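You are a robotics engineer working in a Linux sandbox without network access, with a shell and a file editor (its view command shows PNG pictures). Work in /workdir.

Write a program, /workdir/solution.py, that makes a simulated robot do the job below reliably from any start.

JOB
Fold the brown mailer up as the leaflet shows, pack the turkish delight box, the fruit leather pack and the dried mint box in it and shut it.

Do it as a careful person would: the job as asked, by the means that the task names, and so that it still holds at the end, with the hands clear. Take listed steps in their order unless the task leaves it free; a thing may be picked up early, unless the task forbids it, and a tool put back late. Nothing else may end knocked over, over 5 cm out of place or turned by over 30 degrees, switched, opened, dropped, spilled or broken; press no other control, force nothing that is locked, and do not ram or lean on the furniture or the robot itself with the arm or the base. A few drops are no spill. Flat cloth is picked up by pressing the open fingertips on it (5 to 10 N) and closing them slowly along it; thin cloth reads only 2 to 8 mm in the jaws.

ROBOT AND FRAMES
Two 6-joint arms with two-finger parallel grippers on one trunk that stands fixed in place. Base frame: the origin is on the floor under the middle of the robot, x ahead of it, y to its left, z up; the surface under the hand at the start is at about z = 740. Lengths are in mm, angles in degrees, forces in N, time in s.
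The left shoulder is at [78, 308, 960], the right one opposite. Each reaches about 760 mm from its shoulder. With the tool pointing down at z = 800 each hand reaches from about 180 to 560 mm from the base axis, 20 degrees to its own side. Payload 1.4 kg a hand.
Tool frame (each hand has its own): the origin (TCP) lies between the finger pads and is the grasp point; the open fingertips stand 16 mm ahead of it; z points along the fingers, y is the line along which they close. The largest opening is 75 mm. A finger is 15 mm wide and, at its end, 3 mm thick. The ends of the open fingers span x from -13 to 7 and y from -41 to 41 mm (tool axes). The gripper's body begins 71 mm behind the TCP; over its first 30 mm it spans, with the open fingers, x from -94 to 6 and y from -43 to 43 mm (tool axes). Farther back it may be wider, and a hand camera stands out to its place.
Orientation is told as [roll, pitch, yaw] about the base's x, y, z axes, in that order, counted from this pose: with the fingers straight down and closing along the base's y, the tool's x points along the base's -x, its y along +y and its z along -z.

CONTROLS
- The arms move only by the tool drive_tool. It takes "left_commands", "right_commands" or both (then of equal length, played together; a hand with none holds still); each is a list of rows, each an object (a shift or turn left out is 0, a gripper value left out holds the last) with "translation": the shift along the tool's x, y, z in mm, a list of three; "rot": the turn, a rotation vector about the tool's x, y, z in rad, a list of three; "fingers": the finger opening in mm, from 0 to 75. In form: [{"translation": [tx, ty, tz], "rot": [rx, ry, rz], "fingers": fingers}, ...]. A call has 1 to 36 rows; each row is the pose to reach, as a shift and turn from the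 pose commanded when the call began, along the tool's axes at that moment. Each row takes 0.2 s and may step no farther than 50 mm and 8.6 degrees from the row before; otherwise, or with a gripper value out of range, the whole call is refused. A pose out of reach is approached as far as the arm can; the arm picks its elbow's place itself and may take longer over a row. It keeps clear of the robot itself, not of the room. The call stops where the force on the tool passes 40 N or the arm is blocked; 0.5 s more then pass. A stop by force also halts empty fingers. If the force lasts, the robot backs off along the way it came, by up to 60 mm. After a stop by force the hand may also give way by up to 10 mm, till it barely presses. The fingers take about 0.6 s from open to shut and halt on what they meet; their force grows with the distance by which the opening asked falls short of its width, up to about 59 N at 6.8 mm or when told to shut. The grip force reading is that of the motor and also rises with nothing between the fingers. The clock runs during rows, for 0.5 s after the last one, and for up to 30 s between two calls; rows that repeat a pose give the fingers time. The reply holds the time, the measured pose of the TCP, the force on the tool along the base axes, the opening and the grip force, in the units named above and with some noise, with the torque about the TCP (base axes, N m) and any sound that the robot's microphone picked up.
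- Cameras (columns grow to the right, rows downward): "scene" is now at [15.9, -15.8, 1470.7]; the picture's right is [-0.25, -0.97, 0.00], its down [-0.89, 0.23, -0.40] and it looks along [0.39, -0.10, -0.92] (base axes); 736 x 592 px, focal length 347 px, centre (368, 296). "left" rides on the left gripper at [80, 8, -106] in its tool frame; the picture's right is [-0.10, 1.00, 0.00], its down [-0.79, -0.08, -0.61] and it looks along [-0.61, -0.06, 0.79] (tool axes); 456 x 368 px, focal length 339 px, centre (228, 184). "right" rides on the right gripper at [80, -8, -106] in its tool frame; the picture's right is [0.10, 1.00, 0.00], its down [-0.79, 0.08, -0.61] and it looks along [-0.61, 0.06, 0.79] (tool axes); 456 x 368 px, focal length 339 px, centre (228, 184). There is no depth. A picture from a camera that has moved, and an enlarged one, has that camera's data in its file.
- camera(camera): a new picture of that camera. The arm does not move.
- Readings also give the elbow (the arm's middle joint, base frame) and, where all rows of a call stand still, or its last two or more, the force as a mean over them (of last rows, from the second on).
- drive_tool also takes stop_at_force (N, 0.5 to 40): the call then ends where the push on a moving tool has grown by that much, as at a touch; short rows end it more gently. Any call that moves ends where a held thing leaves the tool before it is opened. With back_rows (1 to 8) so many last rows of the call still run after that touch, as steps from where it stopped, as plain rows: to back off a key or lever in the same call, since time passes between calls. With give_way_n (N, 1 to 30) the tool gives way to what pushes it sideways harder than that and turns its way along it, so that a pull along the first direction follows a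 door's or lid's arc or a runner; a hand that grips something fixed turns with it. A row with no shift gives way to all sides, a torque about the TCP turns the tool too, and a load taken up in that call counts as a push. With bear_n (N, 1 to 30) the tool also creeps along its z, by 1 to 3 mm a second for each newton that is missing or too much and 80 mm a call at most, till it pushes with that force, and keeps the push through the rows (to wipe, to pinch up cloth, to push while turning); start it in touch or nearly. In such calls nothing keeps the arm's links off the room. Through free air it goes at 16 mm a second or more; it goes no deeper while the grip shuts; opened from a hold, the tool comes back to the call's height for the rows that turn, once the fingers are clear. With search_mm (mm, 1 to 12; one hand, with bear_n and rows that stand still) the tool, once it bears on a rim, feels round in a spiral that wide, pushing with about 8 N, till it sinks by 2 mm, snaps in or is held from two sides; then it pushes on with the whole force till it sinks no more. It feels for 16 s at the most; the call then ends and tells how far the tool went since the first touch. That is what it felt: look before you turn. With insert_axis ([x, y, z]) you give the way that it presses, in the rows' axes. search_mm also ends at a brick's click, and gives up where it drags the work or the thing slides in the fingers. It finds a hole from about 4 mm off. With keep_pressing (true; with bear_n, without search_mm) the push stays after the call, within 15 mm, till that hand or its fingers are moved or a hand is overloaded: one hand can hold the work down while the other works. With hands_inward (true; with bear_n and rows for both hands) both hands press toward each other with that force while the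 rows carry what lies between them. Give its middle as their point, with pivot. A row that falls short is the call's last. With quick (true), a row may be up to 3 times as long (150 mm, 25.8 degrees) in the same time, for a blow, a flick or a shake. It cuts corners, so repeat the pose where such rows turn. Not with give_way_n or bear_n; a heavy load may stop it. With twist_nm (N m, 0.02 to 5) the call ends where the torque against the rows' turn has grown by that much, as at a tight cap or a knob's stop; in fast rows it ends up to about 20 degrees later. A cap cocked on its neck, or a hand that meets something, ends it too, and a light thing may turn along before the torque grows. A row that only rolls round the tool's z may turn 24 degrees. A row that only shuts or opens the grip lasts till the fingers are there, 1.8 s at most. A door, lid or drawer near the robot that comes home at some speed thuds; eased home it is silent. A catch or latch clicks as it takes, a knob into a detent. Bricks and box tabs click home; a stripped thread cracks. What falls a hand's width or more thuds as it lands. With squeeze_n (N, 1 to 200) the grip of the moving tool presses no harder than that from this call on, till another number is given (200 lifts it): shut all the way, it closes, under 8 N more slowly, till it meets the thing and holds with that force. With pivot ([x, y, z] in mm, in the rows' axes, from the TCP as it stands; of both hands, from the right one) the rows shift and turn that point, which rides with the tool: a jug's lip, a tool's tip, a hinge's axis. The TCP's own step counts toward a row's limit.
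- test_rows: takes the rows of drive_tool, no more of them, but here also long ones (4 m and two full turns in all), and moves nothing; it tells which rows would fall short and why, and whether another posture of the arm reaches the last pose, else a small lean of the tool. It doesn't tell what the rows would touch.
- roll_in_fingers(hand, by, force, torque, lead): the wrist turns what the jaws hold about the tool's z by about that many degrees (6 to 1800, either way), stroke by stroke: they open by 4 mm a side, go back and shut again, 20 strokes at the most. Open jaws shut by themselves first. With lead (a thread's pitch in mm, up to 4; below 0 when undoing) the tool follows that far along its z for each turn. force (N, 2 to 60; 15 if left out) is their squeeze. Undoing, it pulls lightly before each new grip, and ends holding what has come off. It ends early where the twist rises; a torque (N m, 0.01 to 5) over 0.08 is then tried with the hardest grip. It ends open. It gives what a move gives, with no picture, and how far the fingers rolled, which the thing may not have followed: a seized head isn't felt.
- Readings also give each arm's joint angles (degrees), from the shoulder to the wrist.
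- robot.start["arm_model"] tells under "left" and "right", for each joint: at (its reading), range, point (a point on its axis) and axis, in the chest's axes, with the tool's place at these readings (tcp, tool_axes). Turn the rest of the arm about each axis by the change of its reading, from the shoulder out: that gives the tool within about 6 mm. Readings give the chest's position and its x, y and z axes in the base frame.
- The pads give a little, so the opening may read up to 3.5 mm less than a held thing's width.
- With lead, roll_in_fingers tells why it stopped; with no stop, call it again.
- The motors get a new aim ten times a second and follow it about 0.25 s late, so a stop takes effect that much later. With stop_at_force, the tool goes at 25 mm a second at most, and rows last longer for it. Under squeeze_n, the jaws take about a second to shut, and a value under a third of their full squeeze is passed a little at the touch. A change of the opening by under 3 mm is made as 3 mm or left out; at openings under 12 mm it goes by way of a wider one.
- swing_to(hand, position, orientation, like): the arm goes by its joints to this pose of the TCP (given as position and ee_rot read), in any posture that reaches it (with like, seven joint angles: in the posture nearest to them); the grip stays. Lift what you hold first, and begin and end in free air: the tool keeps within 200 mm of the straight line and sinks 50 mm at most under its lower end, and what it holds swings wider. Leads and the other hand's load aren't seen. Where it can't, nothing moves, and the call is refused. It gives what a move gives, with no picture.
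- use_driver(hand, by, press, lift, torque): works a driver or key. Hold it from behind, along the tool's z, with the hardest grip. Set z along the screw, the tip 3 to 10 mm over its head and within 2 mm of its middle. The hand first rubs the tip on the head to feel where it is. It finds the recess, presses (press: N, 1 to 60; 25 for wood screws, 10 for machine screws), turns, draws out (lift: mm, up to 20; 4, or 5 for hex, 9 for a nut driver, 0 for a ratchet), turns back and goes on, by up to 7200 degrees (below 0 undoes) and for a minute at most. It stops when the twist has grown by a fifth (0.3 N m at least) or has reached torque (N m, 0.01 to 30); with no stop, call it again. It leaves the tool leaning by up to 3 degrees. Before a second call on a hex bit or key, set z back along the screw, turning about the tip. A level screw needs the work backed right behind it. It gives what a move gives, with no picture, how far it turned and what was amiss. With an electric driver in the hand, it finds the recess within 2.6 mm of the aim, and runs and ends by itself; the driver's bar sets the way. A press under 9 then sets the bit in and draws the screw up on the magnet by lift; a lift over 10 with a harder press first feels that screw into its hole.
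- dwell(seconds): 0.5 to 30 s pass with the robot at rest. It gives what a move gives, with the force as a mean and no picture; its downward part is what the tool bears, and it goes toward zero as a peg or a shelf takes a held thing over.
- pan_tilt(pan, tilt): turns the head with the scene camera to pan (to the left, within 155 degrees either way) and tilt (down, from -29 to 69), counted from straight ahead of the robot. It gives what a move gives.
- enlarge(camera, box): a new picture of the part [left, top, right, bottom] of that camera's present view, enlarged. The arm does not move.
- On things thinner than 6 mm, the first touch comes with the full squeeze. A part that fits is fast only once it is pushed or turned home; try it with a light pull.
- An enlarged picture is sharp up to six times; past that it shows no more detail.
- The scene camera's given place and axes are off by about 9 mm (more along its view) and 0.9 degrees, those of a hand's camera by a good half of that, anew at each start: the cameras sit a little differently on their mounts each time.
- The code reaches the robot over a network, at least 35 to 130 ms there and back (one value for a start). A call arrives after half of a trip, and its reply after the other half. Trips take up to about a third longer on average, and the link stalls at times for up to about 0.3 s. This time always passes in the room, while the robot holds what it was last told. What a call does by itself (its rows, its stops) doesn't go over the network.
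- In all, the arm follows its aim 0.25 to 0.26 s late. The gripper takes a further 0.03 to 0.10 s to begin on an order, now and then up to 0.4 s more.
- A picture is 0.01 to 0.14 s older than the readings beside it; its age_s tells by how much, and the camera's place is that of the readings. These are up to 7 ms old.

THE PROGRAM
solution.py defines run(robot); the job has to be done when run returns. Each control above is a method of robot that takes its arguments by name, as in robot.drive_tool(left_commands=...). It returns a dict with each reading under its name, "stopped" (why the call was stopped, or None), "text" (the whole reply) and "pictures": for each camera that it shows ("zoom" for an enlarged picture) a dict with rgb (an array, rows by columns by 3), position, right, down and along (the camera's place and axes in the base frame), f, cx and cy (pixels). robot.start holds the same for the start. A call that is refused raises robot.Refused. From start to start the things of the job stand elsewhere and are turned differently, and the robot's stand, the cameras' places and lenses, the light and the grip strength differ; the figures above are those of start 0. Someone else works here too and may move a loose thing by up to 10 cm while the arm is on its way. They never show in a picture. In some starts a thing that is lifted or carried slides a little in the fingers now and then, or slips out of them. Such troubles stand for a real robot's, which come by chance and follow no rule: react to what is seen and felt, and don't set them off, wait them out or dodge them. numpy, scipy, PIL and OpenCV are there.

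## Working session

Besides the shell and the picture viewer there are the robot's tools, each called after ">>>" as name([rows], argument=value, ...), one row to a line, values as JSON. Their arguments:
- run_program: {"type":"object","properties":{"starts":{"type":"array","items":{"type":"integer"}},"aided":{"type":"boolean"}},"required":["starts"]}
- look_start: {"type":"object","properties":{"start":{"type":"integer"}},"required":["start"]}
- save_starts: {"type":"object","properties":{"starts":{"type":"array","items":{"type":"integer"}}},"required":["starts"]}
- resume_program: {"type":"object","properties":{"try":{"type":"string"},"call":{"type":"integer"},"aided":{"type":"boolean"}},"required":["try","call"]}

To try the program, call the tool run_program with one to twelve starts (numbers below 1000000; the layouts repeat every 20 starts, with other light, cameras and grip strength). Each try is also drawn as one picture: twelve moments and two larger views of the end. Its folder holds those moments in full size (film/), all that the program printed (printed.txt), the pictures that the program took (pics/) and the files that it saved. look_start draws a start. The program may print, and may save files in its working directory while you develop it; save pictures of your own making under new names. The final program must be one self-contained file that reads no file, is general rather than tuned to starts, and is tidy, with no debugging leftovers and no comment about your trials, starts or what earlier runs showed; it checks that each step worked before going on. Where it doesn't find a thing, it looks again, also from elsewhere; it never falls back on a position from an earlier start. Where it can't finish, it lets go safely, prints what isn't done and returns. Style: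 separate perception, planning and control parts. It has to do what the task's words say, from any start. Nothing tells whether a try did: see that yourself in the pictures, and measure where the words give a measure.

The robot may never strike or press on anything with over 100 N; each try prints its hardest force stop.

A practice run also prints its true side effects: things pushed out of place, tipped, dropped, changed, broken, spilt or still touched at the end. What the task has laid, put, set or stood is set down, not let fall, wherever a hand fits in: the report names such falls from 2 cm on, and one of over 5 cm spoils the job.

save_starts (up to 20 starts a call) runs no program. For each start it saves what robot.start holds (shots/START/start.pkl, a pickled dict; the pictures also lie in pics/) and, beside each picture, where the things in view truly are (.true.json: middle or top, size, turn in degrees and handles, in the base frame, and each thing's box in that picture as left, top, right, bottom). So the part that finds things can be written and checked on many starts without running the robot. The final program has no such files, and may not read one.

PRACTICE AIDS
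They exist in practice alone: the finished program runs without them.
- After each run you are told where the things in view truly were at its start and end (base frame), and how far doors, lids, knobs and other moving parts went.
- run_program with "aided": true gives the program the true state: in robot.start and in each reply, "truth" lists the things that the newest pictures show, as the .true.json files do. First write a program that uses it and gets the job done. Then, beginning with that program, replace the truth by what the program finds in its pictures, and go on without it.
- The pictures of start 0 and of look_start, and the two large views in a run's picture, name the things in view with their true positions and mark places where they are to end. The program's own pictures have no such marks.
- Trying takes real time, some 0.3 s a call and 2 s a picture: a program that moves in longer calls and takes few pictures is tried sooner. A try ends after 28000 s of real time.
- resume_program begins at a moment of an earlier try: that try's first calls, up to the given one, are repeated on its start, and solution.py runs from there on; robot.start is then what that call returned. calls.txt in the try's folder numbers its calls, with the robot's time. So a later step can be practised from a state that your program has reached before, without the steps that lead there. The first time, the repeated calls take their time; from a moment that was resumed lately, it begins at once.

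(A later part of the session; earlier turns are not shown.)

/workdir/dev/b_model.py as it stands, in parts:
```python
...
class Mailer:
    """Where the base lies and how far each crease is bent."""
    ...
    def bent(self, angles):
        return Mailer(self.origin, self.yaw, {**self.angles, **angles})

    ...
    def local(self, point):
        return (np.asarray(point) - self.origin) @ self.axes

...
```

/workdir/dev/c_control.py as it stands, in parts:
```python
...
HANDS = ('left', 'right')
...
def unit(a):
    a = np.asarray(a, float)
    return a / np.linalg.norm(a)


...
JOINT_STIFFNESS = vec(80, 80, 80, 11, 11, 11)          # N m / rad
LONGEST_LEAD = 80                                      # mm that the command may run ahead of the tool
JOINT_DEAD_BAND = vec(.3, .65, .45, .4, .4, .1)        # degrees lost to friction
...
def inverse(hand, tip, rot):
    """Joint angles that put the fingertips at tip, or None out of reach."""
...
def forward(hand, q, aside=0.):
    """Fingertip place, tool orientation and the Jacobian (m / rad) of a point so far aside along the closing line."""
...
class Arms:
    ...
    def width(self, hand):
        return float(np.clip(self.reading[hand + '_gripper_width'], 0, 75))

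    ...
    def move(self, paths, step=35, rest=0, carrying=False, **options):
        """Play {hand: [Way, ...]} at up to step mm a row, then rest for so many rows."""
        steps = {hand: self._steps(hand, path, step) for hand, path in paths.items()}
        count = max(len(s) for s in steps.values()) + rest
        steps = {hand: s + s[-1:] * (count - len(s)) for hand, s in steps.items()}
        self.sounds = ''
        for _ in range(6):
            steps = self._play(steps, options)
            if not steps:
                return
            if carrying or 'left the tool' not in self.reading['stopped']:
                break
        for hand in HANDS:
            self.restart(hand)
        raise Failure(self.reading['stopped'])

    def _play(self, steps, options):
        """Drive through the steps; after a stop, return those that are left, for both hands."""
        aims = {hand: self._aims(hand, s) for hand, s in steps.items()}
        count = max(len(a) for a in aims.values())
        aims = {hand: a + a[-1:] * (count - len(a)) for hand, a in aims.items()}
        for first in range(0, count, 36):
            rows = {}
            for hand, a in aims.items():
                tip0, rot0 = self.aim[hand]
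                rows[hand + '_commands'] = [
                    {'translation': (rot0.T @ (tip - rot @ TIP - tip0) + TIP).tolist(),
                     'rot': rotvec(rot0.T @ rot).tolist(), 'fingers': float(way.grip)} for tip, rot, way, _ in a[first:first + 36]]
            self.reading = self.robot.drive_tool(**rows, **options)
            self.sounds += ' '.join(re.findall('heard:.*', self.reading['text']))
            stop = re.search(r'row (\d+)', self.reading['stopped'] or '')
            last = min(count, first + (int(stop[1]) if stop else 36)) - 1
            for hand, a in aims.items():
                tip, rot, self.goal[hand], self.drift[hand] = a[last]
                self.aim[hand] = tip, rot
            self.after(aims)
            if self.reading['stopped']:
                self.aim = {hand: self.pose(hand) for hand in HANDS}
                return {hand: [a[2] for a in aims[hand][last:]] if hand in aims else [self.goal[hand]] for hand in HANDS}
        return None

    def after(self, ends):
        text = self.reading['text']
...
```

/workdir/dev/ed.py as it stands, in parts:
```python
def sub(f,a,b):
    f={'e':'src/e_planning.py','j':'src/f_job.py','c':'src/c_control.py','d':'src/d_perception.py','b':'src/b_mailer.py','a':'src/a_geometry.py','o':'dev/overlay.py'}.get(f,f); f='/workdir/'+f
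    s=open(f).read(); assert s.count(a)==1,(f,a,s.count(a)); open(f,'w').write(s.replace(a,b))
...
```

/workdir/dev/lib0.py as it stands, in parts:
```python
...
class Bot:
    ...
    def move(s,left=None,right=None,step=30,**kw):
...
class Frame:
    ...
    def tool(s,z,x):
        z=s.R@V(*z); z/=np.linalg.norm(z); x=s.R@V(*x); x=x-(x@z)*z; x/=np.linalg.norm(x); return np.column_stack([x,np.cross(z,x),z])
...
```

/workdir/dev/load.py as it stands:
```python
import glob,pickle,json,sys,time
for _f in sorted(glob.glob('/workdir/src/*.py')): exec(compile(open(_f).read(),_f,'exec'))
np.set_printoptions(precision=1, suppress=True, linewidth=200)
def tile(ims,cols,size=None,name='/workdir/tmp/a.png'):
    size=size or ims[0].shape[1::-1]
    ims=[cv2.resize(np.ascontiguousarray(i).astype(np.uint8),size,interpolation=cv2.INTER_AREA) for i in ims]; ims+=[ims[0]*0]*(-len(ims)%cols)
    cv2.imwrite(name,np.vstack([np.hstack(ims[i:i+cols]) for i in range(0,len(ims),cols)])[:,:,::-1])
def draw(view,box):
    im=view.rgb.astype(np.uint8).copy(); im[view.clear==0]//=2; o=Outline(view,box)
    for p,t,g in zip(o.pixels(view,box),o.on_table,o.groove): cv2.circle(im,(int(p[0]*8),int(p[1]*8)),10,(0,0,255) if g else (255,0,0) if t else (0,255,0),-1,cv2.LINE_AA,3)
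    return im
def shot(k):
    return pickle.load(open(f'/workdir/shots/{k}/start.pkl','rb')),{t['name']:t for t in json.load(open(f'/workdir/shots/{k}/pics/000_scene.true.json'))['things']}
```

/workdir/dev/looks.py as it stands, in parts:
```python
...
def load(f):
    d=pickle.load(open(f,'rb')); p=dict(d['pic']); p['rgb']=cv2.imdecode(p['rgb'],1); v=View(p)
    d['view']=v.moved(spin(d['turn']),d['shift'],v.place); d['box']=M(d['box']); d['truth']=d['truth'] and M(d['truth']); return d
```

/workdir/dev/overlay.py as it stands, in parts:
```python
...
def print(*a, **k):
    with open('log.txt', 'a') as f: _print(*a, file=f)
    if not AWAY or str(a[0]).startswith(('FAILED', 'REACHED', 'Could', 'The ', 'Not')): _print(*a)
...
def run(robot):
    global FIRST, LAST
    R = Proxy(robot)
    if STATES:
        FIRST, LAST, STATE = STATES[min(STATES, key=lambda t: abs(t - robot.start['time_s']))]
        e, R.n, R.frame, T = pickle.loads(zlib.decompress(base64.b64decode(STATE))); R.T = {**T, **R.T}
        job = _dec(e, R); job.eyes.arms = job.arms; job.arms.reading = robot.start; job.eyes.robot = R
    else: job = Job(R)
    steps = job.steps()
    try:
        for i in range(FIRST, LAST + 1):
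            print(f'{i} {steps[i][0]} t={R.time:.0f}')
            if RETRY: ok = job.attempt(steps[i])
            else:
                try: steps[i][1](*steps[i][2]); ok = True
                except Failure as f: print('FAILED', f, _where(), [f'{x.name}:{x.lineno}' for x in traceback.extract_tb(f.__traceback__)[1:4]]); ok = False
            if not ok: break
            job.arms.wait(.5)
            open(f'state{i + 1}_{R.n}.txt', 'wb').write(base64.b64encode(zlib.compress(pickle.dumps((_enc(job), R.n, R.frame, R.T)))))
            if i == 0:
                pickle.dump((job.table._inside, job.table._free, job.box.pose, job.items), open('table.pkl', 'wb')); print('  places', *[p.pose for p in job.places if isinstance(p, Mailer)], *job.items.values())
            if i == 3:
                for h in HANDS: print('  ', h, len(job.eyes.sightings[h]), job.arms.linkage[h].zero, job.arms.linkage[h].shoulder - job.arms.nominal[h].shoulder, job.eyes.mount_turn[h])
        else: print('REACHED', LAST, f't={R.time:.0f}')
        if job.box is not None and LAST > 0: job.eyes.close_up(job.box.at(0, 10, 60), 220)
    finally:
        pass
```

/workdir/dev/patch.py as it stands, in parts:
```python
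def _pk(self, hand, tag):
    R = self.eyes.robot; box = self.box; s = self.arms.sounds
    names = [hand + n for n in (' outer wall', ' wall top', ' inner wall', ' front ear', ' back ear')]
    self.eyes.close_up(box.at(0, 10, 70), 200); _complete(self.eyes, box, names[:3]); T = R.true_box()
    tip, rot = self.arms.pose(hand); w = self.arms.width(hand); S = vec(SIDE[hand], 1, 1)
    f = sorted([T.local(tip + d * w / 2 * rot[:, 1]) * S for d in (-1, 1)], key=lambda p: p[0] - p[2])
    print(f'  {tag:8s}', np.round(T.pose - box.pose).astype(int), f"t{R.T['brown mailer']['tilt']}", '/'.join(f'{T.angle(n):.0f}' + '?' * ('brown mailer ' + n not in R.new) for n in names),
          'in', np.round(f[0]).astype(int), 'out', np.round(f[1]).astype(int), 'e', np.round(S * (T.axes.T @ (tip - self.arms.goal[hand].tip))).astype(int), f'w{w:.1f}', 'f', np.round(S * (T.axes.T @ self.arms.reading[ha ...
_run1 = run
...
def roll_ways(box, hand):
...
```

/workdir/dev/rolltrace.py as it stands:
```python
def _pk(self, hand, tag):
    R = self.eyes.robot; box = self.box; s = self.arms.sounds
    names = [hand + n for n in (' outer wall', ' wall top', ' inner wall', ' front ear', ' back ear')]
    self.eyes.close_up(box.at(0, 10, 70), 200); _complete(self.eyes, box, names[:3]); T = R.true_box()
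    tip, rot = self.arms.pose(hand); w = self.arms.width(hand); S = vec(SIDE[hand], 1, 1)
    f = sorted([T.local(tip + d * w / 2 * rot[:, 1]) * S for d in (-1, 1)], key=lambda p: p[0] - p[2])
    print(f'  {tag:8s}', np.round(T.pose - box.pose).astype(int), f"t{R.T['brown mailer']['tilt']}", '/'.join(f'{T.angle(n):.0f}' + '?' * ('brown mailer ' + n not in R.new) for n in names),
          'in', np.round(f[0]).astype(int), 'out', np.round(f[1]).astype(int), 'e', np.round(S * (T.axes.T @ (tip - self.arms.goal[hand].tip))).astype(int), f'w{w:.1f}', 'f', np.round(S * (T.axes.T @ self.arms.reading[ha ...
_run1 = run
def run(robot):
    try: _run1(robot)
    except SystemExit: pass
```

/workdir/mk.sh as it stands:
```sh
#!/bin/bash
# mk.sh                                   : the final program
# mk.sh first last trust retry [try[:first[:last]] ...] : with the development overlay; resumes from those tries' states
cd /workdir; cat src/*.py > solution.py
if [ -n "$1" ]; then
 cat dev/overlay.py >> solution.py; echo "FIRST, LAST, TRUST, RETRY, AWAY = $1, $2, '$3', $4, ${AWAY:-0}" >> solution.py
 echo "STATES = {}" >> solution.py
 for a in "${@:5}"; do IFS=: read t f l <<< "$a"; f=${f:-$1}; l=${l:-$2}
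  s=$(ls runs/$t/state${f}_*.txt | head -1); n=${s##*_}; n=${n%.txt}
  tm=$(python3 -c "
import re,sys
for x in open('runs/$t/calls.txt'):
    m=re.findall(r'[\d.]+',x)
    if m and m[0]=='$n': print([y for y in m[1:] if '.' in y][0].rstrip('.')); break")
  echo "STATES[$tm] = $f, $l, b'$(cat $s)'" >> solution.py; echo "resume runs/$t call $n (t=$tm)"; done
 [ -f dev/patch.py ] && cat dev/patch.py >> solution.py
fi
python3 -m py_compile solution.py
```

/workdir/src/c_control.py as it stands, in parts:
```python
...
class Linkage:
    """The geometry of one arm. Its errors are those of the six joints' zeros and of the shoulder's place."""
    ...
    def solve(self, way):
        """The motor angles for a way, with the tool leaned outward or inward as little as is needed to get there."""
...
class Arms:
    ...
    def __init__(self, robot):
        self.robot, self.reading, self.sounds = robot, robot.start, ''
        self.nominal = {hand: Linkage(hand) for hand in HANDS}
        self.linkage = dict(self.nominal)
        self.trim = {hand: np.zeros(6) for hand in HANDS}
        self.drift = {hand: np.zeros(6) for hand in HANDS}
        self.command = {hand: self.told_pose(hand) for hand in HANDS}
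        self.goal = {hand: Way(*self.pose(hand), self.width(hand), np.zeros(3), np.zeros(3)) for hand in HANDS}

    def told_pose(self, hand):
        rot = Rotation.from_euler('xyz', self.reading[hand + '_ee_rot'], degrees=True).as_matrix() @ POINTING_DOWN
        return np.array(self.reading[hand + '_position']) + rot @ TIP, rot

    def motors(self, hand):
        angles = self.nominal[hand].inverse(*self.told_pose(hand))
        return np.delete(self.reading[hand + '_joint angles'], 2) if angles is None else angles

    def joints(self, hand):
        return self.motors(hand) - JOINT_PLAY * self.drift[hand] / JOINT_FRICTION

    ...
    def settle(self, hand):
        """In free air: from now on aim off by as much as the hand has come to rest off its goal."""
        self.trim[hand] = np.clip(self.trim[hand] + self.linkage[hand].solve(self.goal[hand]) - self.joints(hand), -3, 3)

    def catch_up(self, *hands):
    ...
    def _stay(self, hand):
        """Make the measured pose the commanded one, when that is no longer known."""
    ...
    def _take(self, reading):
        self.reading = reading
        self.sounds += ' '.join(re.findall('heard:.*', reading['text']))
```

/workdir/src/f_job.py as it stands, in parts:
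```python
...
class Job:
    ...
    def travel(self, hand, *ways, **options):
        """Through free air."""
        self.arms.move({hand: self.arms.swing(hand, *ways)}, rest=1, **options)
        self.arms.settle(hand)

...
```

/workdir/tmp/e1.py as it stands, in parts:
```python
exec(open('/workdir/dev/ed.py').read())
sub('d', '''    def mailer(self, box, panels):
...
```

>>> resume_program(try="106_start113", call=279, aided=true)

```text
start 113: the program ran to its end; ended at 743 s after 67 calls; force stops 1, the hardest at 40 N; side effects: parcel left back ear is still touched; parcel right side is still touched; parcel right inner is still touched; picture: runs/111_start113/film.png
truly, at the start (base frame, mm): brown mailer middle [373.0, -182.0, 741.0], turned -115.0 degrees; turkish delight box middle [459.0, 100.0, 751.0], turned 171.0 degrees; brown mailer inside top [377.0, -183.0, 743.0], turned -115.0 degrees; fruit leather pack middle [582.0, 67.0, 749.0], turned 169.0 degrees; dried mint box middle [275.0, 69.0, 749.0], turned -59.0 degrees; brown mailer front wall middle [293.0, -145.0, 741.0], turned to 0.0 degrees (shut 90.0, open 0.0); brown mailer right outer wall middle [321.0, -296.0, 741.0], turned to -0.0 degrees (shut 90.0, open 0.0); brown mailer right front ear middle [246.0, -250.0, 741.0], turned to -0.0 degrees (shut 90.0, open 0.0); brown mailer back wall middle [454.0, -219.0, 741.0], turned to -0.0 degrees (shut 90.0, open 0.0); brown mailer right wall top middle [306.0, -329.0, 741.0], turned to 0.0 degrees (shut 90.0, open 0.0); brown mailer right back ear middle [405.0, -323.0, 741.0], turned to 0.0 degrees (shut 90.0, open 0.0); brown mailer left front ear middle [342.0, -41.0, 741.0], turned to -0.0 degrees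 (shut 90.0, open 0.0); brown mailer right inner wall middle [291.0, -361.0, 741.0], turned to 0.0 degrees (shut 90.0, open 0.0); brown mailer left inner wall middle [456.0, -3.0, 741.0], turned to 0.0 degrees (shut 90.0, open 0.0); brown mailer left outer wall middle [426.0, -67.0, 741.0], turned to -0.0 degrees (shut 90.0, open 0.0); brown mailer left wall top middle [441.0, -35.0, 741.0], turned to 0.0 degrees (shut 90.0, open 0.0)
truly, at the end (base frame, mm): brown mailer middle [360.0, -18.0, 741.0], turned -91.0 degrees; turkish delight box middle [477.0, 382.0, 751.0], turned 92.0 degrees; brown mailer inside top [364.0, -18.0, 743.0], turned -91.0 degrees; fruit leather pack middle [294.0, 440.0, 749.0], turned 152.0 degrees; dried mint box middle [397.0, 381.0, 749.0], turned -88.0 degrees; brown mailer right outer wall middle [358.0, -111.0, 774.0], turned to 90.4 degrees (shut 90.0, open 0.0); brown mailer left back ear middle [397.0, 71.0, 775.0], turned to 90.7 degrees (shut 90.0, open 0.0); brown mailer right wall top middle [358.0, -107.0, 808.0], turned to 59.8 degrees (shut 90.0, open 0.0); brown mailer right front ear middle [323.0, -107.0, 775.0], turned to 89.9 degrees (shut 90.0, open 0.0); brown mailer left front ear middle [328.0, 77.0, 775.0], turned to 80.5 degrees (shut 90.0, open 0.0); brown mailer left outer wall middle [364.0, 108.0, 742.0], turned to 0.5 degrees (shut 90.0, open 0.0); brown mailer left lid wing middle [429.0, 87.0, 861.0], turned to 1.3 degrees (shut 90.0, open 0.0); brown mailer left wall top middle [365.0, 144.0, 742.0], turned to 0.1 degrees (shut 90.0, open 0.0); brown mailer right lid wing middle [424.0, -125.0, 861.0], turned to 1.0 degrees (shut 90.0, open 0.0); brown mailer back wall middle [420.0, -19.0, 774.0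], turned to 85.1 degrees (shut 90.0, open 0.0); brown mailer front wall middle [300.0, -16.0, 774.0], turned to 83.9 degrees (shut 90.0, open 0.0)
truly, parts that move: brown mailer front wall turns from 90 (shut) to 0 (open) degrees: 0 at the start, 0 to 146.4 on the way, 83.9 at the end; brown mailer right outer wall turns from 90 (shut) to 0 (open) degrees: -0 at the start, -0.7 to 90.5 on the way, 90.4 at the end; brown mailer right front ear turns from 90 (shut) to 0 (open) degrees: -0 at the start, -23 to 138.1 on the way, 89.9 at the end; brown mailer back wall turns from 90 (shut) to 0 (open) degrees: -0 at the start, -11.8 to 85.1 on the way, 85.1 at the end; brown mailer right wall top turns from 90 (shut) to 0 (open) degrees: 0 at the start, -0.1 to 59.8 on the way, 59.8 at the end; brown mailer right back ear turns from 90 (shut) to 0 (open) degrees: 0 at the start, 0 to 122.7 on the way, 89.9 at the end; brown mailer left front ear turns from 90 (shut) to 0 (open) degrees: -0 at the start, -23 to 137.8 on the way, 80.5 at the end; brown mailer right inner wall turns from 90 (shut) to 0 (open) degrees: 0 at the start, -0.1 to 127.1 on the way, 119.8 at the end
 [ 1.1 -0.6  0. ] F-1
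  [284] pin:1416<raise_back_wall:1756 [347.9  -8.4 -91.1] t0 riw=24 err [ 1.1 -0.5  0. ] 
  [301] raise_back_wall:1777<lock_side:1808 [349.9  -8.4 -93.1] t0 lid=0 tuck=1? riw=24 err [ 0.8 -0.6  0.6] lid+1 tuck+0
  [304] roll_side:2102<lock_side:1813 [349.9  -8.4 -93.1] t0 lid=0 tuck=1? row=32? riw=24 BAD [ 0.7 -0.8  0.5] lid+1 tuck+0 row+0 riw+16
  near     [-1  1 -1] t0 43/3/24/82?/71? in [196  25  79] out [246  26  35] e [-2  3 -4] w66.3 f [1 0 0] 
  rise     [-1  1 -1] t0 55/3/24/82?/83 in [146  27 101] out [190  30  51] e [-4  6  5] w66.3 f [ 0 -1  1] 
  rise     [-1  1 -1] t0 86/5/27/89/89 in [ 87  25 110] out [128  26  59] e [-2  4  1] w66.3 f [ 1 -1  0] 
  rise     [-1  1 -1] t0 90/14/44/90/90 in [ 60  26 100] out [103  27  53] e [ 2  5 -1] w63.4 f [ 3 -1  1] 
  rise     [-1  1 -1] t0 90/15/46/90/90 in [58 26 99] out [106  27  63] e [3 5 4] w60.1 f [1 1 1] 
  rise     [-1  1 -1] t0 90/18/78/90/90 in [52 23 75] out [97 24 54] e [2 2 2] w50.2 f [1 0 1] 
  squeeze  [-1  1 -1] t0 90/16/106/90/90 in [52 22 55] out [96 23 46] e [ 1 -3  2] w44.6 f [2 1 1] 
  squeeze  [0 2 0] t0 90/14/126/90/90 in [58 25 40] out [95 25 40] e [-1 -2  6] w37.0 f [ 3 -1  1] 
  squeeze  [3 3 1] t0 90/44/127/90/90 in [83 28 42] out [96 28 42] e [-4  1  8] w12.5 f [ 2  0 -1] 
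  squeeze  [3 3 1] t0 90/56/124/90/90 in [88 28 41] out [96 27 41] e [-2  1  8] w8.2 f [ 0 -1 -2] 
  squeeze  [3 3 1] t0 90/57/122/90/90 in [88 28 41] out [96 27 41] e [-1  1  8] w8.2 f [ 1  0 -3] 
  8        [4 1 1] t0 90/50/123/90/90 in [84 28 36] out [98 28 36] e [1 1 2] w13.5 f [-1  1  2] 
  14,13    [ 2 -1  1] t0 90/52/122/90/90 in [85 23 30] out [98 23 30] e [ 2 -6 -6] w13.2 f [-3  1  2] 
  14,0     [ 2 -1  0] t0 90/58/122/90/90 in [89 24 29] out [97 24 29] e [ 2 -1 -1] w8.6 f [-1  1  6] 
  23,0     [ 2 -1  0] t0 90/59/121/90/90 in [90 23 27] out [99 23 27] e [ 2 -1 -2] w8.2 f [ 0 -3 16] 
  28,0     [ 2 -1  0] t0 90/59/120/90/90 in [90 23 26] out [99 23 26] e [ 0  0 -1] w8.2 f [-2 -5 18] 
  32,0     [ 2 -1  0] t0 90/59/120/90/90 in [90 23 26] out [98 23 26] e [0 0 0] w8.2 f [ 0 -5 18] 
  in 3     [ 2 -1  1] t0 90/60/120/90/90 in [90 21 26] out [99 21 26] e [0 0 0] w8.2 f [ 1 -5 20] 
  in 6     [ 2 -1  1] t0 90/60/120/90/90 in [88 20 26] out [97 20 26] e [-2 -1  0] w8.2 f [ 3 -4 20] 
  in 9     [ 2 -1  1] t0 90/60/120/90/90 in [87 20 27] out [95 20 27] e [-4 -1  0] w8.2 f [ 5 -5 20] 
  in 0     [ 2 -1  1] t0 90/60/120/90/90 in [91 21 26] out [99 21 26] e [0 0 0] w8.2 f [-1 -4 17]
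```

```bash
cd /workdir && cat > tmp/t3.py <<'EOF'
exec(open('/workdir/dev/load.py').read())
for hand in HANDS:
  for pose in ((350,0,-90),(372,0,-90)):
    box=Mailer(*pose); L=Linkage(hand); s=SIDE[hand]
    for back in (50,45,40,-50):
        rot=box.tool(vec(0,sin(back),-cos(back)),(0,-np.sign(back),0)); w=Way(box.at(s*90,-45*np.sign(back),72)-rot@PALM,rot,0)
        try: q=L.solve(w)
        except Failure: continue
        tip,r,J=L.forward(q,PALM); C=box.axes.T@J@np.diag(1/JOINT_STIFFNESS)@J.T@box.axes*1000
        bend=np.degrees(J.T@(-32*UP)/JOINT_STIFFNESS)
        print(hand,pose,back,q.round(), box.local(w.tip).round(), C[2].round(2), np.linalg.norm(C[2]).round(2), 'bend',bend.round(1), 'torque',(J.T@(-32*UP)).round(1))
EOF
python3 tmp/t3.py
```

```text
left (350, 0, -90) 50 [ 46.  26. 142. -28. 123.  33.] [-90.  26.  21.] [1.6 1.9 2.1] 3.27 bend [ 0.   6.9  4.2 12.6 -3.8  0. ] torque [ 0.   9.6  5.9  2.4 -0.7  0. ]
left (350, 0, -90) 45 [ 45.  26. 139. -21. 120.  35.] [-90.  21.  15.] [1.6 1.8 2. ] 3.13 bend [ 0.   6.9  4.3 10.9 -3.   0. ] torque [ 0.   9.7  5.9  2.1 -0.6  0. ]
left (350, 0, -90) 40 [ 43.  26. 136. -14. 116.  36.] [-90.  16.   9.] [1.5 1.7 1.9] 2.95 bend [ 0.   6.9  4.2  9.2 -2.2  0. ] torque [ 0.   9.7  5.9  1.8 -0.4  0. ]
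left (372, 0, -90) 50 [ 43.  28. 138. -28. 121.  31.] [-90.  26.  21.] [1.6 2.  2.3] 3.49 bend [ 0.   7.3  4.4 13.1 -3.5 -0. ] torque [ 0.  10.2  6.2  2.5 -0.7 -0. ]
left (372, 0, -90) 45 [ 42.  28. 136. -20. 118.  32.] [-90.  21.  15.] [1.6 2.  2.2] 3.33 bend [ 0.   7.3  4.4 11.3 -2.8 -0. ] torque [ 0.  10.2  6.2  2.2 -0.5 -0. ]
left (372, 0, -90) 40 [ 41.  29. 133. -14. 115.  33.] [-90.  16.   9.] [1.5 1.9 2. ] 3.14 bend [ 0.   7.3  4.4  9.5 -2.1  0. ] torque [ 0.  10.2  6.2  1.8 -0.4  0. ]
right (350, 0, -90) 50 [ 46.  26. 142. -28. 123.  33.] [90. 26. 21.] [-1.6  1.9  2.1] 3.27 bend [ 0.   6.9  4.2 12.6 -3.8  0. ] torque [ 0.   9.6  5.9  2.4 -0.7  0. ]
right (350, 0, -90) 45 [ 45.  26. 139. -21. 120.  35.] [90. 21. 15.] [-1.6  1.8  2. ] 3.13 bend [ 0.   6.9  4.3 10.9 -3.  -0. ] torque [ 0.   9.7  5.9  2.1 -0.6 -0. ]
right (350, 0, -90) 40 [ 43.  26. 136. -14. 116.  36.] [90. 16.  9.] [-1.5  1.7  1.9] 2.95 bend [ 0.   6.9  4.2  9.2 -2.2  0. ] torque [ 0.   9.7  5.9  1.8 -0.4  0. ]
right (372, 0, -90) 50 [ 43.  28. 138. -28. 121.  31.] [90. 26. 21.] [-1.6  2.   2.3] 3.49 bend [ 0.   7.3  4.4 13.1 -3.5 -0. ] torque [ 0.  10.2  6.2  2.5 -0.7 -0. ]
right (372, 0, -90) 45 [ 42.  28. 136. -20. 118.  32.] [90. 21. 15.] [-1.6  2.   2.2] 3.33 bend [ 0.   7.3  4.4 11.3 -2.8 -0. ] torque [ 0.  10.2  6.2  2.2 -0.5 -0. ]
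right (372, 0, -90) 40 [ 41.  29. 133. -14. 115.  33.] [90. 16.  9.] [-1.5  1.9  2. ] 3.14 bend [ 0.   7.3  4.4  9.5 -2.1 -0. ] torque [ 0.  10.2  6.2  1.8 -0.4 -0. ]
```

```bash
cd /workdir && cat > dev/rollexp.py <<'EOF'
def roll_side(self, hand):
    global LONGEST_LEAD
    self.box = self.box.bent({'right outer wall': 43, 'right inner wall': 24})
    near, rise, squeeze = roll_ways(self.box, hand)
    self.travel(hand, *near, squeeze_n=200)
    self.arms.move({hand: rise}, step=12)
    self.arms.move({hand: squeeze}, step=8, rest=6); _pk(self, hand, 'squeeze')
    if not 6 < self.arms.width(hand) < 13: raise SystemExit
    tip, rot = self.arms.pose(hand)
    self.arms.move({hand: [Way(tip, rot, 13), Way(tip - 7 * UP, rot, 13, -8 * UP, PALM)]}, step=5, rest=2)
    _pk(self, hand, '8')
    LONGEST_LEAD = 200
    out = unit((tip - self.arms.linkage[hand].shoulder) * (1, 1, 0))
    for press, grip, t in ((14, 13, .1), (14, 0, .15), (23, 0, .2), (28, 0, .22), (32, 0, .22), (36, 0, .22), (40, 0, .22), (44, 0, .22), (48, 0, .22)):
        self.arms.move({hand: [Way(self.arms.pose(hand)[0], rot, grip, press * (t * out - UP), PALM)]}, step=10, rest=8, may_stop=True, squeeze_n=3)
        _pk(self, hand, f'{press},{grip}')
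        A = self.arms; lag = A.nominal[hand].inverse(*A.command[hand]) - A.motors(hand); J = A.linkage[hand].forward(A.joints(hand), PALM)[2]
        print('        lag', lag, np.linalg.norm(A.command[hand][0] - A.told_pose(hand)[0]).round(), 'F', self.box.axes.T @ np.linalg.lstsq(J.T, np.radians(lag) * JOINT_STIFFNESS, rcond=None)[0], A.reading[hand + '_wrist_torque'], 'z', self.box.axes.T @ A.pose(hand)[1][:, 2] * 100)
        if A.reading['stopped']: break
    raise SystemExit
Job.roll_side = roll_side
EOF
cat dev/rolltrace.py dev/roll1.py dev/rollexp.py > dev/patch.py; ./mk.sh 10 10 vision 0 106_start113
```

```text
resume runs/106_start113 call 279 (t=628.9)
```

>>> resume_program(try="106_start113", call=279, aided=true)

```text
start 113: the program ran to its end; ended at 738 s after 51 calls; force stops 0; side effects: parcel left back ear is still touched; parcel right side is still touched; parcel right inner is still touched; picture: runs/112_start113/film.png
truly, at the start (base frame, mm): brown mailer middle [373.0, -182.0, 741.0], turned -115.0 degrees; turkish delight box middle [459.0, 100.0, 751.0], turned 171.0 degrees; brown mailer inside top [377.0, -183.0, 743.0], turned -115.0 degrees; fruit leather pack middle [582.0, 67.0, 749.0], turned 169.0 degrees; dried mint box middle [275.0, 69.0, 749.0], turned -59.0 degrees; brown mailer front wall middle [293.0, -145.0, 741.0], turned to 0.0 degrees (shut 90.0, open 0.0); brown mailer right outer wall middle [321.0, -296.0, 741.0], turned to -0.0 degrees (shut 90.0, open 0.0); brown mailer right front ear middle [246.0, -250.0, 741.0], turned to -0.0 degrees (shut 90.0, open 0.0); brown mailer back wall middle [454.0, -219.0, 741.0], turned to -0.0 degrees (shut 90.0, open 0.0); brown mailer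 right wall top middle [306.0, -329.0, 741.0], turned to 0.0 degrees (shut 90.0, open 0.0); brown mailer right back ear middle [405.0, -323.0, 741.0], turned to 0.0 degrees (shut 90.0, open 0.0); brown mailer left front ear middle [342.0, -41.0, 741.0], turned to -0.0 degrees (shut 90.0, open 0.0); brown mailer right inner wall middle [291.0, -361.0, 741.0], turned to 0.0 degrees (shut 90.0, open 0.0); brown mailer left inner wall middle [456.0, -3.0, 741.0], turned to 0.0 degrees (shut 90.0, open 0.0); brown mailer left outer wall middle [426.0, -67.0, 741.0], turned to -0.0 degrees (shut 90.0, open 0.0); brown mailer left wall top middle [441.0, -35.0, 741.0], turned to 0.0 degrees (shut 90.0, open 0.0)
truly, at the end (base frame, mm): brown mailer middle [350.0, -20.0, 742.0], turned -96.0 degrees; brown mailer inside top [354.0, -20.0, 743.0], turned -96.0 degrees; fruit leather pack middle [294.0, 440.0, 749.0], turned 152.0 degrees; dried mint box middle [397.0, 381.0, 749.0], turned -88.0 degrees; brown mailer right back ear middle [376.0, -113.0, 775.0], turned to 90.0 degrees (shut 90.0, open 0.0); brown mailer right inner wall middle [342.0, -106.0, 778.0], turned to 119.6 degrees (shut 90.0, open 0.0); brown mailer right outer wall middle [341.0, -112.0, 774.0], turned to 90.4 degrees (shut 90.0, open 0.0); brown mailer right wall top middle [342.0, -109.0, 809.0], turned to 60.0 degrees (shut 90.0, open 0.0); brown mailer right front ear middle [307.0, -106.0, 775.0], turned to 90.0 degrees (shut 90.0, open 0.0); brown mailer left front ear middle [324.0, 77.0, 775.0], turned to 80.5 degrees (shut 90.0, open 0.0); brown mailer left outer wall middle [362.0, 106.0, 742.0], turned to 0.8 degrees (shut 90.0, open 0.0); brown mailer left lid wing middle [429.0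, 79.0, 861.0], turned to 1.3 degrees (shut 90.0, open 0.0); brown mailer right lid wing middle [408.0, -132.0, 861.0], turned to 1.1 degrees (shut 90.0, open 0.0); brown mailer left wall top middle [366.0, 141.0, 742.0], turned to 0.1 degrees (shut 90.0, open 0.0); brown mailer back wall middle [410.0, -26.0, 774.0], turned to 84.1 degrees (shut 90.0, open 0.0); brown mailer front wall middle [291.0, -14.0, 774.0], turned to 83.8 degrees (shut 90.0, open 0.0)
truly, parts that move: brown mailer front wall turns from 90 (shut) to 0 (open) degrees: 0 at the start, 0 to 85.7 on the way, 83.8 at the end; brown mailer right outer wall turns from 90 (shut) to 0 (open) degrees: -0 at the start, -0 to 90.5 on the way, 90.4 at the end; brown mailer right front ear turns from 90 (shut) to 0 (open) degrees: -0 at the start, -0 to 90 on the way, 90 at the end; brown mailer back wall turns from 90 (shut) to 0 (open) degrees: -0 at the start, -0.2 to 84.1 on the way, 84.1 at the end; brown mailer right wall top turns from 90 (shut) to 0 (open) degrees: 0 at the start, 0 to 60.2 on the way, 60 at the end; brown mailer right back ear turns from 90 (shut) to 0 (open) degrees: 0 at the start, 0 to 90 on the way, 90 at the end; brown mailer left front ear turns from 90 (shut) to 0 (open) degrees: -0 at the start, -0 to 80.5 on the way, 80.5 at the end; brown mailer right inner wall turns from 90 (shut) to 0 (open) degrees: 0 at the start, 0 to 122.9 on the way, 119.6 at the end
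the held thing left the tool; the commanded pose is now the measured one
  14,13    [ 1  2 -1] t0 90/51/122/90/90 in [85 31 39] out [98 32 39] e [ 2 -6 -2] w12.9 f [-2  1  1] 
        lag [-0.2  0.4  0.7  3.9  0.5 -0.4] 26.0 F [ 2.2 -1.5 -0.9] [0.05, -0.04, 0.02] z [ -0.6  74.8 -66.4]
  14,0     [-1  2 -2] t0 90/58/121/90/90 in [88 30 39] out [97 31 39] e [ 2 -5 -1] w8.6 f [-2  3  0] 
        lag [ 0.3  0.2  0.8  3.9  0.4 -1.7] 25.0 F [ 1.5 -3.5  0.6] [0.03, -0.18, -0.31] z [  0.  76. -65.]
  23,0     [-2  2 -2] t0 90/59/120/90/90 in [89 29 38] out [97 29 38] e [ 0 -2 -1] w8.6 f [-3  3  3] 
        lag [ 0.4  1.4  1.9  5.7 -0.6 -1.5] 49.0 F [ 1.8 -4.8 -4.6] [0.07, -0.06, -0.31] z [  0.1  76.1 -64.9]
  28,0     [-2  2 -2] t0 90/60/120/90/90 in [89 29 37] out [97 29 37] e [ 0  0 -1] w8.6 f [-2  4  5] 
        lag [ 0.5  2.1  2.2  7.  -1.3 -1.3] 61.0 F [ 1.3 -4.9 -7.8] [0.01, 0.05, -0.25] z [  0.1  76.4 -64.5]
  32,0     [-2  2 -2] t0 90/60/120/90/90 in [90 28 37] out [98 28 36] e [ 1 -1 -1] w8.6 f [-1  2 11] 
        lag [ 0.5  3.3  2.4  7.9 -1.8 -1.1] 74.0 F [ -0.4  -2.4 -14.9] [0.03, 0.01, -0.24] z [  0.3  76.4 -64.5]
   SHORT 319 roll_side:2115<lock_side:1813 right  row 1 (row 1: the arm would meet the robot's body; short by 4.0 mm and 1.0 degrees)
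  36,0     [-2  2 -2] t0 90/60/120/90/90 in [88 31 39] out [97 31 39] e [0 0 0] w8.6 f [0 0 0] 
        lag [ 0.1  0.1  0.1  0.6 -0.3 -0.3] 4.0 F [-0.  -0.5 -0.3] [0.06, 0.01, -0.13] z [  0.4  77.4 -63.3]
   SHORT 322 roll_side:2115<lock_side:1813 right  row 13 (row 13: the arm would meet the robot's body; short by 5.0 mm and 1.0 degrees)
  40,0     [-3 -1 -3] t0 90/60/120/90/90 in [86 30 39] out [95 31 39] e [0 0 0] w8.6 f [0 0 1] 
        lag [-0.2  0.1  0.2  0.5 -0.5 -0.6] 5.0 F [ 0.9  0.  -0.2] [0.01, -0.01, -0.05] z [  1.2  76.5 -64.4]
   SHORT 325 roll_side:2115<lock_side:1813 right  row 11 (row 11: the arm would meet the robot's body; short by 6.0 mm and 1.0 degrees)
  44,0     [-4 -2 -3] t0 90/60/120/90/90 in [88 30 39] out [97 30 39] e [0 0 0] w8.6 f [1 0 1] 
        lag [ 0.1  0.2  0.1  0.3 -0.5 -0.5] 4.0 F [-0.5 -0.4 -0.9] [0.03, -0.08, -0.11] z [  1.8  75.5 -65.5]
   SHORT 328 roll_side:2115<lock_side:1813 right  row 10 (row 10: the arm would meet the robot's body; short by 6.0 mm and 1.0 degrees)
  48,0     [-6 -4 -4] t0 90/60/120/90/90 in [86 30 39] out [95 31 39] e [0 0 0] w8.6 f [1 1 1] 
        lag [-0.1  0.1  0.1  0.5 -0.6 -0.6] 4.0 F [ 0.4  0.3 -0.4] [0.03, 0.04, -0.15] z [  1.8  75.2 -65.9]
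```

```bash
cd /workdir && tail -22 runs/112_start113/log.txt | head -6 | cut -c1-200; python3 - <<'EOF'
import pickle,zlib,base64,glob,numpy as np
np.set_printoptions(precision=1,suppress=True,linewidth=200)
for d in ['106_start113','106_start119','106_start118','106_start123','105_start100']:
  for f in sorted(glob.glob(f'/workdir/runs/{d}/state*.txt'),key=lambda f:int(f.split('_')[-1][:-4]))[3:13:2]:
    e=pickle.loads(zlib.decompress(base64.b64decode(open(f).read())))[0]
    t=e[2]['arms'][2]['trim'][1]; print(d,f.split('/')[-1],t['left'][1],t['right'][1])
EOF
```

```text
  14,13    [ 1  2 -1] t0 90/51/122/90/90 in [85 31 39] out [98 32 39] e [ 2 -6 -2] w12.9 f [-2  1  1] 
        lag [-0.2  0.4  0.7  3.9  0.5 -0.4] 26.0 F [ 2.2 -1.5 -0.9] [0.05, -0.04, 0.02] z [ -0.6  74.8 -66.4]
  14,0     [-1  2 -2] t0 90/58/121/90/90 in [88 30 39] out [97 31 39] e [ 2 -5 -1] w8.6 f [-2  3  0] 
        lag [ 0.3  0.2  0.8  3.9  0.4 -1.7] 25.0 F [ 1.5 -3.5  0.6] [0.03, -0.18, -0.31] z [  0.  76. -65.]
  23,0     [-2  2 -2] t0 90/59/120/90/90 in [89 29 38] out [97 29 38] e [ 0 -2 -1] w8.6 f [-3  3  3] 
        lag [ 0.4  1.4  1.9  5.7 -0.6 -1.5] 49.0 F [ 1.8 -4.8 -4.6] [0.07, -0.06, -0.31] z [  0.1  76.1 -64.9]
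106_start113 state4_148.txt [-0.   0.4 -0.4  0.1 -0.1 -0.3] [-0.  -0.4  0.3 -0.5 -0.   0.3]
106_start113 state6_219.txt [-0.1 -0.2  0.  -0.2 -0.1  0. ] [ 0.3 -1.1 -1.1  3.   0.8  0.4]
106_start113 state8_249.txt [-0.  -0.  -0.4 -0.2  0.2  0. ] [ 0.2 -0.3 -1.7  3.   0.3  0.4]
106_start113 state10_279.txt [-0.  -0.  -0.4 -0.2  0.2  0. ] [-0.  -2.  -1.2  3.   1.1  0.3]
106_start119 state4_151.txt [ 0.2 -0.2  0.1 -0.1  0.3 -0.2] [ 0.2 -0.5  0.6 -0.6 -0.1  0.2]
106_start119 state6_221.txt [-0.2 -0.3 -0.4  0.4 -0.4  0.1] [ 0.3 -0.2 -0.2 -0.3  0.3  0.1]
106_start119 state8_251.txt [ 0.1 -0.2 -0.2  0.2  0.  -0.1] [ 0.  -0.1 -0.6  0.4 -0.2  0. ]
106_start119 state10_283.txt [ 0.1 -0.2 -0.2  0.2  0.  -0.1] [-0.1 -0.1 -0.6  0.2 -0.   0.1]
106_start118 state4_146.txt [ 0.1  0.5 -0.3 -0.2  0.4 -0.1] [-0.   0.1 -0.6  0.3 -0.  -0.2]
106_start118 state6_215.txt [-0.4  0.  -0.7  0.5 -0.4 -0. ] [ 0.2 -0.1 -0.3 -0.1  0.3 -0.1]
106_start118 state8_247.txt [ 0.  -0.2 -0.4  0.1 -0.1 -0.3] [-0.3 -0.4 -0.2  0.  -0.4 -0.2]
106_start118 state10_277.txt [ 0.  -0.2 -0.4  0.1 -0.1 -0.3] [-0.3 -0.  -0.2 -0.2 -0.3 -0. ]
106_start118 state12_407.txt [-0.  -0.1 -0.5  0.3 -0.2  0.1] [-0.1 -0.  -0.3 -0.1  0.2 -0.1]
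106_start123 state4_147.txt [-0.5  0.3  0.2 -0.3 -0.7 -0.2] [-0.   0.1 -0.8  0.3  0.2  0. ]
106_start123 state6_217.txt [-0.  -0.3 -0.1  0.2 -0.3  0.3] [-0.5 -1.7 -1.2  3.  -0.2  0.1]
106_start123 state8_247.txt [-0.1 -0.7  0.1  0.2 -0.6 -0.1] [ 0.1 -1.  -1.   3.  -0.5  1.1]
106_start123 state10_279.txt [-0.1 -0.7  0.1  0.2 -0.6 -0.1] [-0.2 -1.8 -0.7  3.   0.7  0.5]
106_start123 state12_372.txt [ 0.   0.  -0.5  0.5  0.1  0.2] [ 0.4 -0.6 -1.7  2.6  0.6  1.4]
105_start100 state4_172.txt [ 0.2 -0.3  0.3 -0.2  0.4  0.3] [-0.1  0.4 -0.3  0.  -0.1  0.2]
105_start100 state6_241.txt [-0.  -0.3 -0.2  0.2 -0.   0.2] [ 0.2 -0.4 -0.4  0.5  0.1  0.2]
105_start100 state8_271.txt [ 0.4  0.  -0.3 -0.2  0.5  0. ] [-0.1 -0.5  0.1  0.  -0.1  0.2]
105_start100 state10_301.txt [ 0.4  0.  -0.3 -0.2  0.5  0. ] [-0.1 -0.1 -0.4  0.3 -0.1  0. ]
105_start100 state12_358.txt [ 0.1 -0.4 -0.1 -0.   0.   0.2] [ 0.  -0.2 -0.4 -0.1  0.4 -0.4]
```

```bash
cd /workdir && cat dev/ed.py && python3 - <<'EOF'
exec(open('dev/ed.py').read())
sub('c', '''        self.trim[hand] = np.clip(self.trim[hand] + self.linkage[hand].solve(self.goal[hand]) - self.joints(hand), -3, 3)
''', '''        def wanted():
            return self.trim[hand] + self.linkage[hand].solve(self.goal[hand]) - self.joints(hand)
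        if np.abs(wanted()).max() > LARGEST_TRIM:
            self._stay(hand)
            self.trim[hand] = np.zeros(6)
            self.move({hand: [self.goal[hand]]}, rest=2)
        self.trim[hand] = np.clip(wanted(), -LARGEST_TRIM, LARGEST_TRIM)
''')
sub('c', '''LONGEST_LEAD = 80 ''', '''LARGEST_TRIM = 1.6                                     # degrees that a joint may rest off its command in free air
LONGEST_LEAD = 80 ''')
sub('c', '''            if self.reading['stopped']:
                self.command = {hand: self.told_pose(hand) for hand in HANDS}
            else:
                for _, hand in short:
                    self._stay(hand)
''', '''            for hand in HANDS if self.reading['stopped'] else [hand for _, hand in short]:
                self._stay(hand)
''')
sub('c', "self.robot, self.reading, self.sounds = robot, robot.start, ''", "self.robot, self.reading, self.clicks = robot, robot.start, 0")
sub('c', "        self.sounds = ''\n", "")
sub('c', """self.sounds += ' '.join(re.findall('heard:.*', reading['text']))""", """self.clicks += ' '.join(re.findall('heard:.*', reading['text'])).count('click')""")
EOF
sed -i 's/; s = self.arms.sounds//; s/, s\[7:\])/, self.arms.clicks)/' dev/rolltrace.py
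sed -i 's/job.arms.reading = robot.start;/job.arms.reading = robot.start; job.arms.clicks = 0;/' dev/overlay.py
sed -i "s/        if A.reading\['stopped'\]: break/        if A.clicks: break/; s/print('        lag', lag,/print('        lag', lag, A.trim[hand],/" dev/rollexp.py
cat dev/rolltrace.py dev/roll1.py dev/rollexp.py > dev/patch.py; ./mk.sh 10 10 vision 0 106_start113
```

```text
def sub(f,a,b):
    f={'e':'src/e_planning.py','j':'src/f_job.py','c':'src/c_control.py','d':'src/d_perception.py','b':'src/b_mailer.py','a':'src/a_geometry.py','o':'dev/overlay.py'}.get(f,f); f='/workdir/'+f
    s=open(f).read(); assert s.count(a)==1,(f,a,s.count(a)); open(f,'w').write(s.replace(a,b))
def redef(f,name,new):
    """replace a function or method (to the next def/class at the same or lower indent)"""
    import re
    f='/workdir/'+{'e':'src/e_planning.py','j':'src/f_job.py','c':'src/c_control.py','d':'src/d_perception.py','b':'src/b_mailer.py','a':'src/a_geometry.py'}[f]
    L=open(f).read().split('\n'); ind=len(new)-len(new.lstrip(' ')) if new else None
    I=[i for i,l in enumerate(L) if re.match(r' *def '+name+r'\(',l) and (ind is None or len(l)-len(l.lstrip())==ind)]; assert len(I)==1,(name,I)
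    i=I[0]; ind=len(L[i])-len(L[i].lstrip()); k=i+1
    while k<len(L) and (not L[k].strip() or len(L[k])-len(L[k].lstrip())>ind): k+=1
    if new:
        while not L[k-1].strip(): k-=1
    L[i:k]=new.rstrip('\n').split('\n') if new else []; open(f,'w').write('\n'.join(L))
resume runs/106_start113 call 279 (t=628.9)
```

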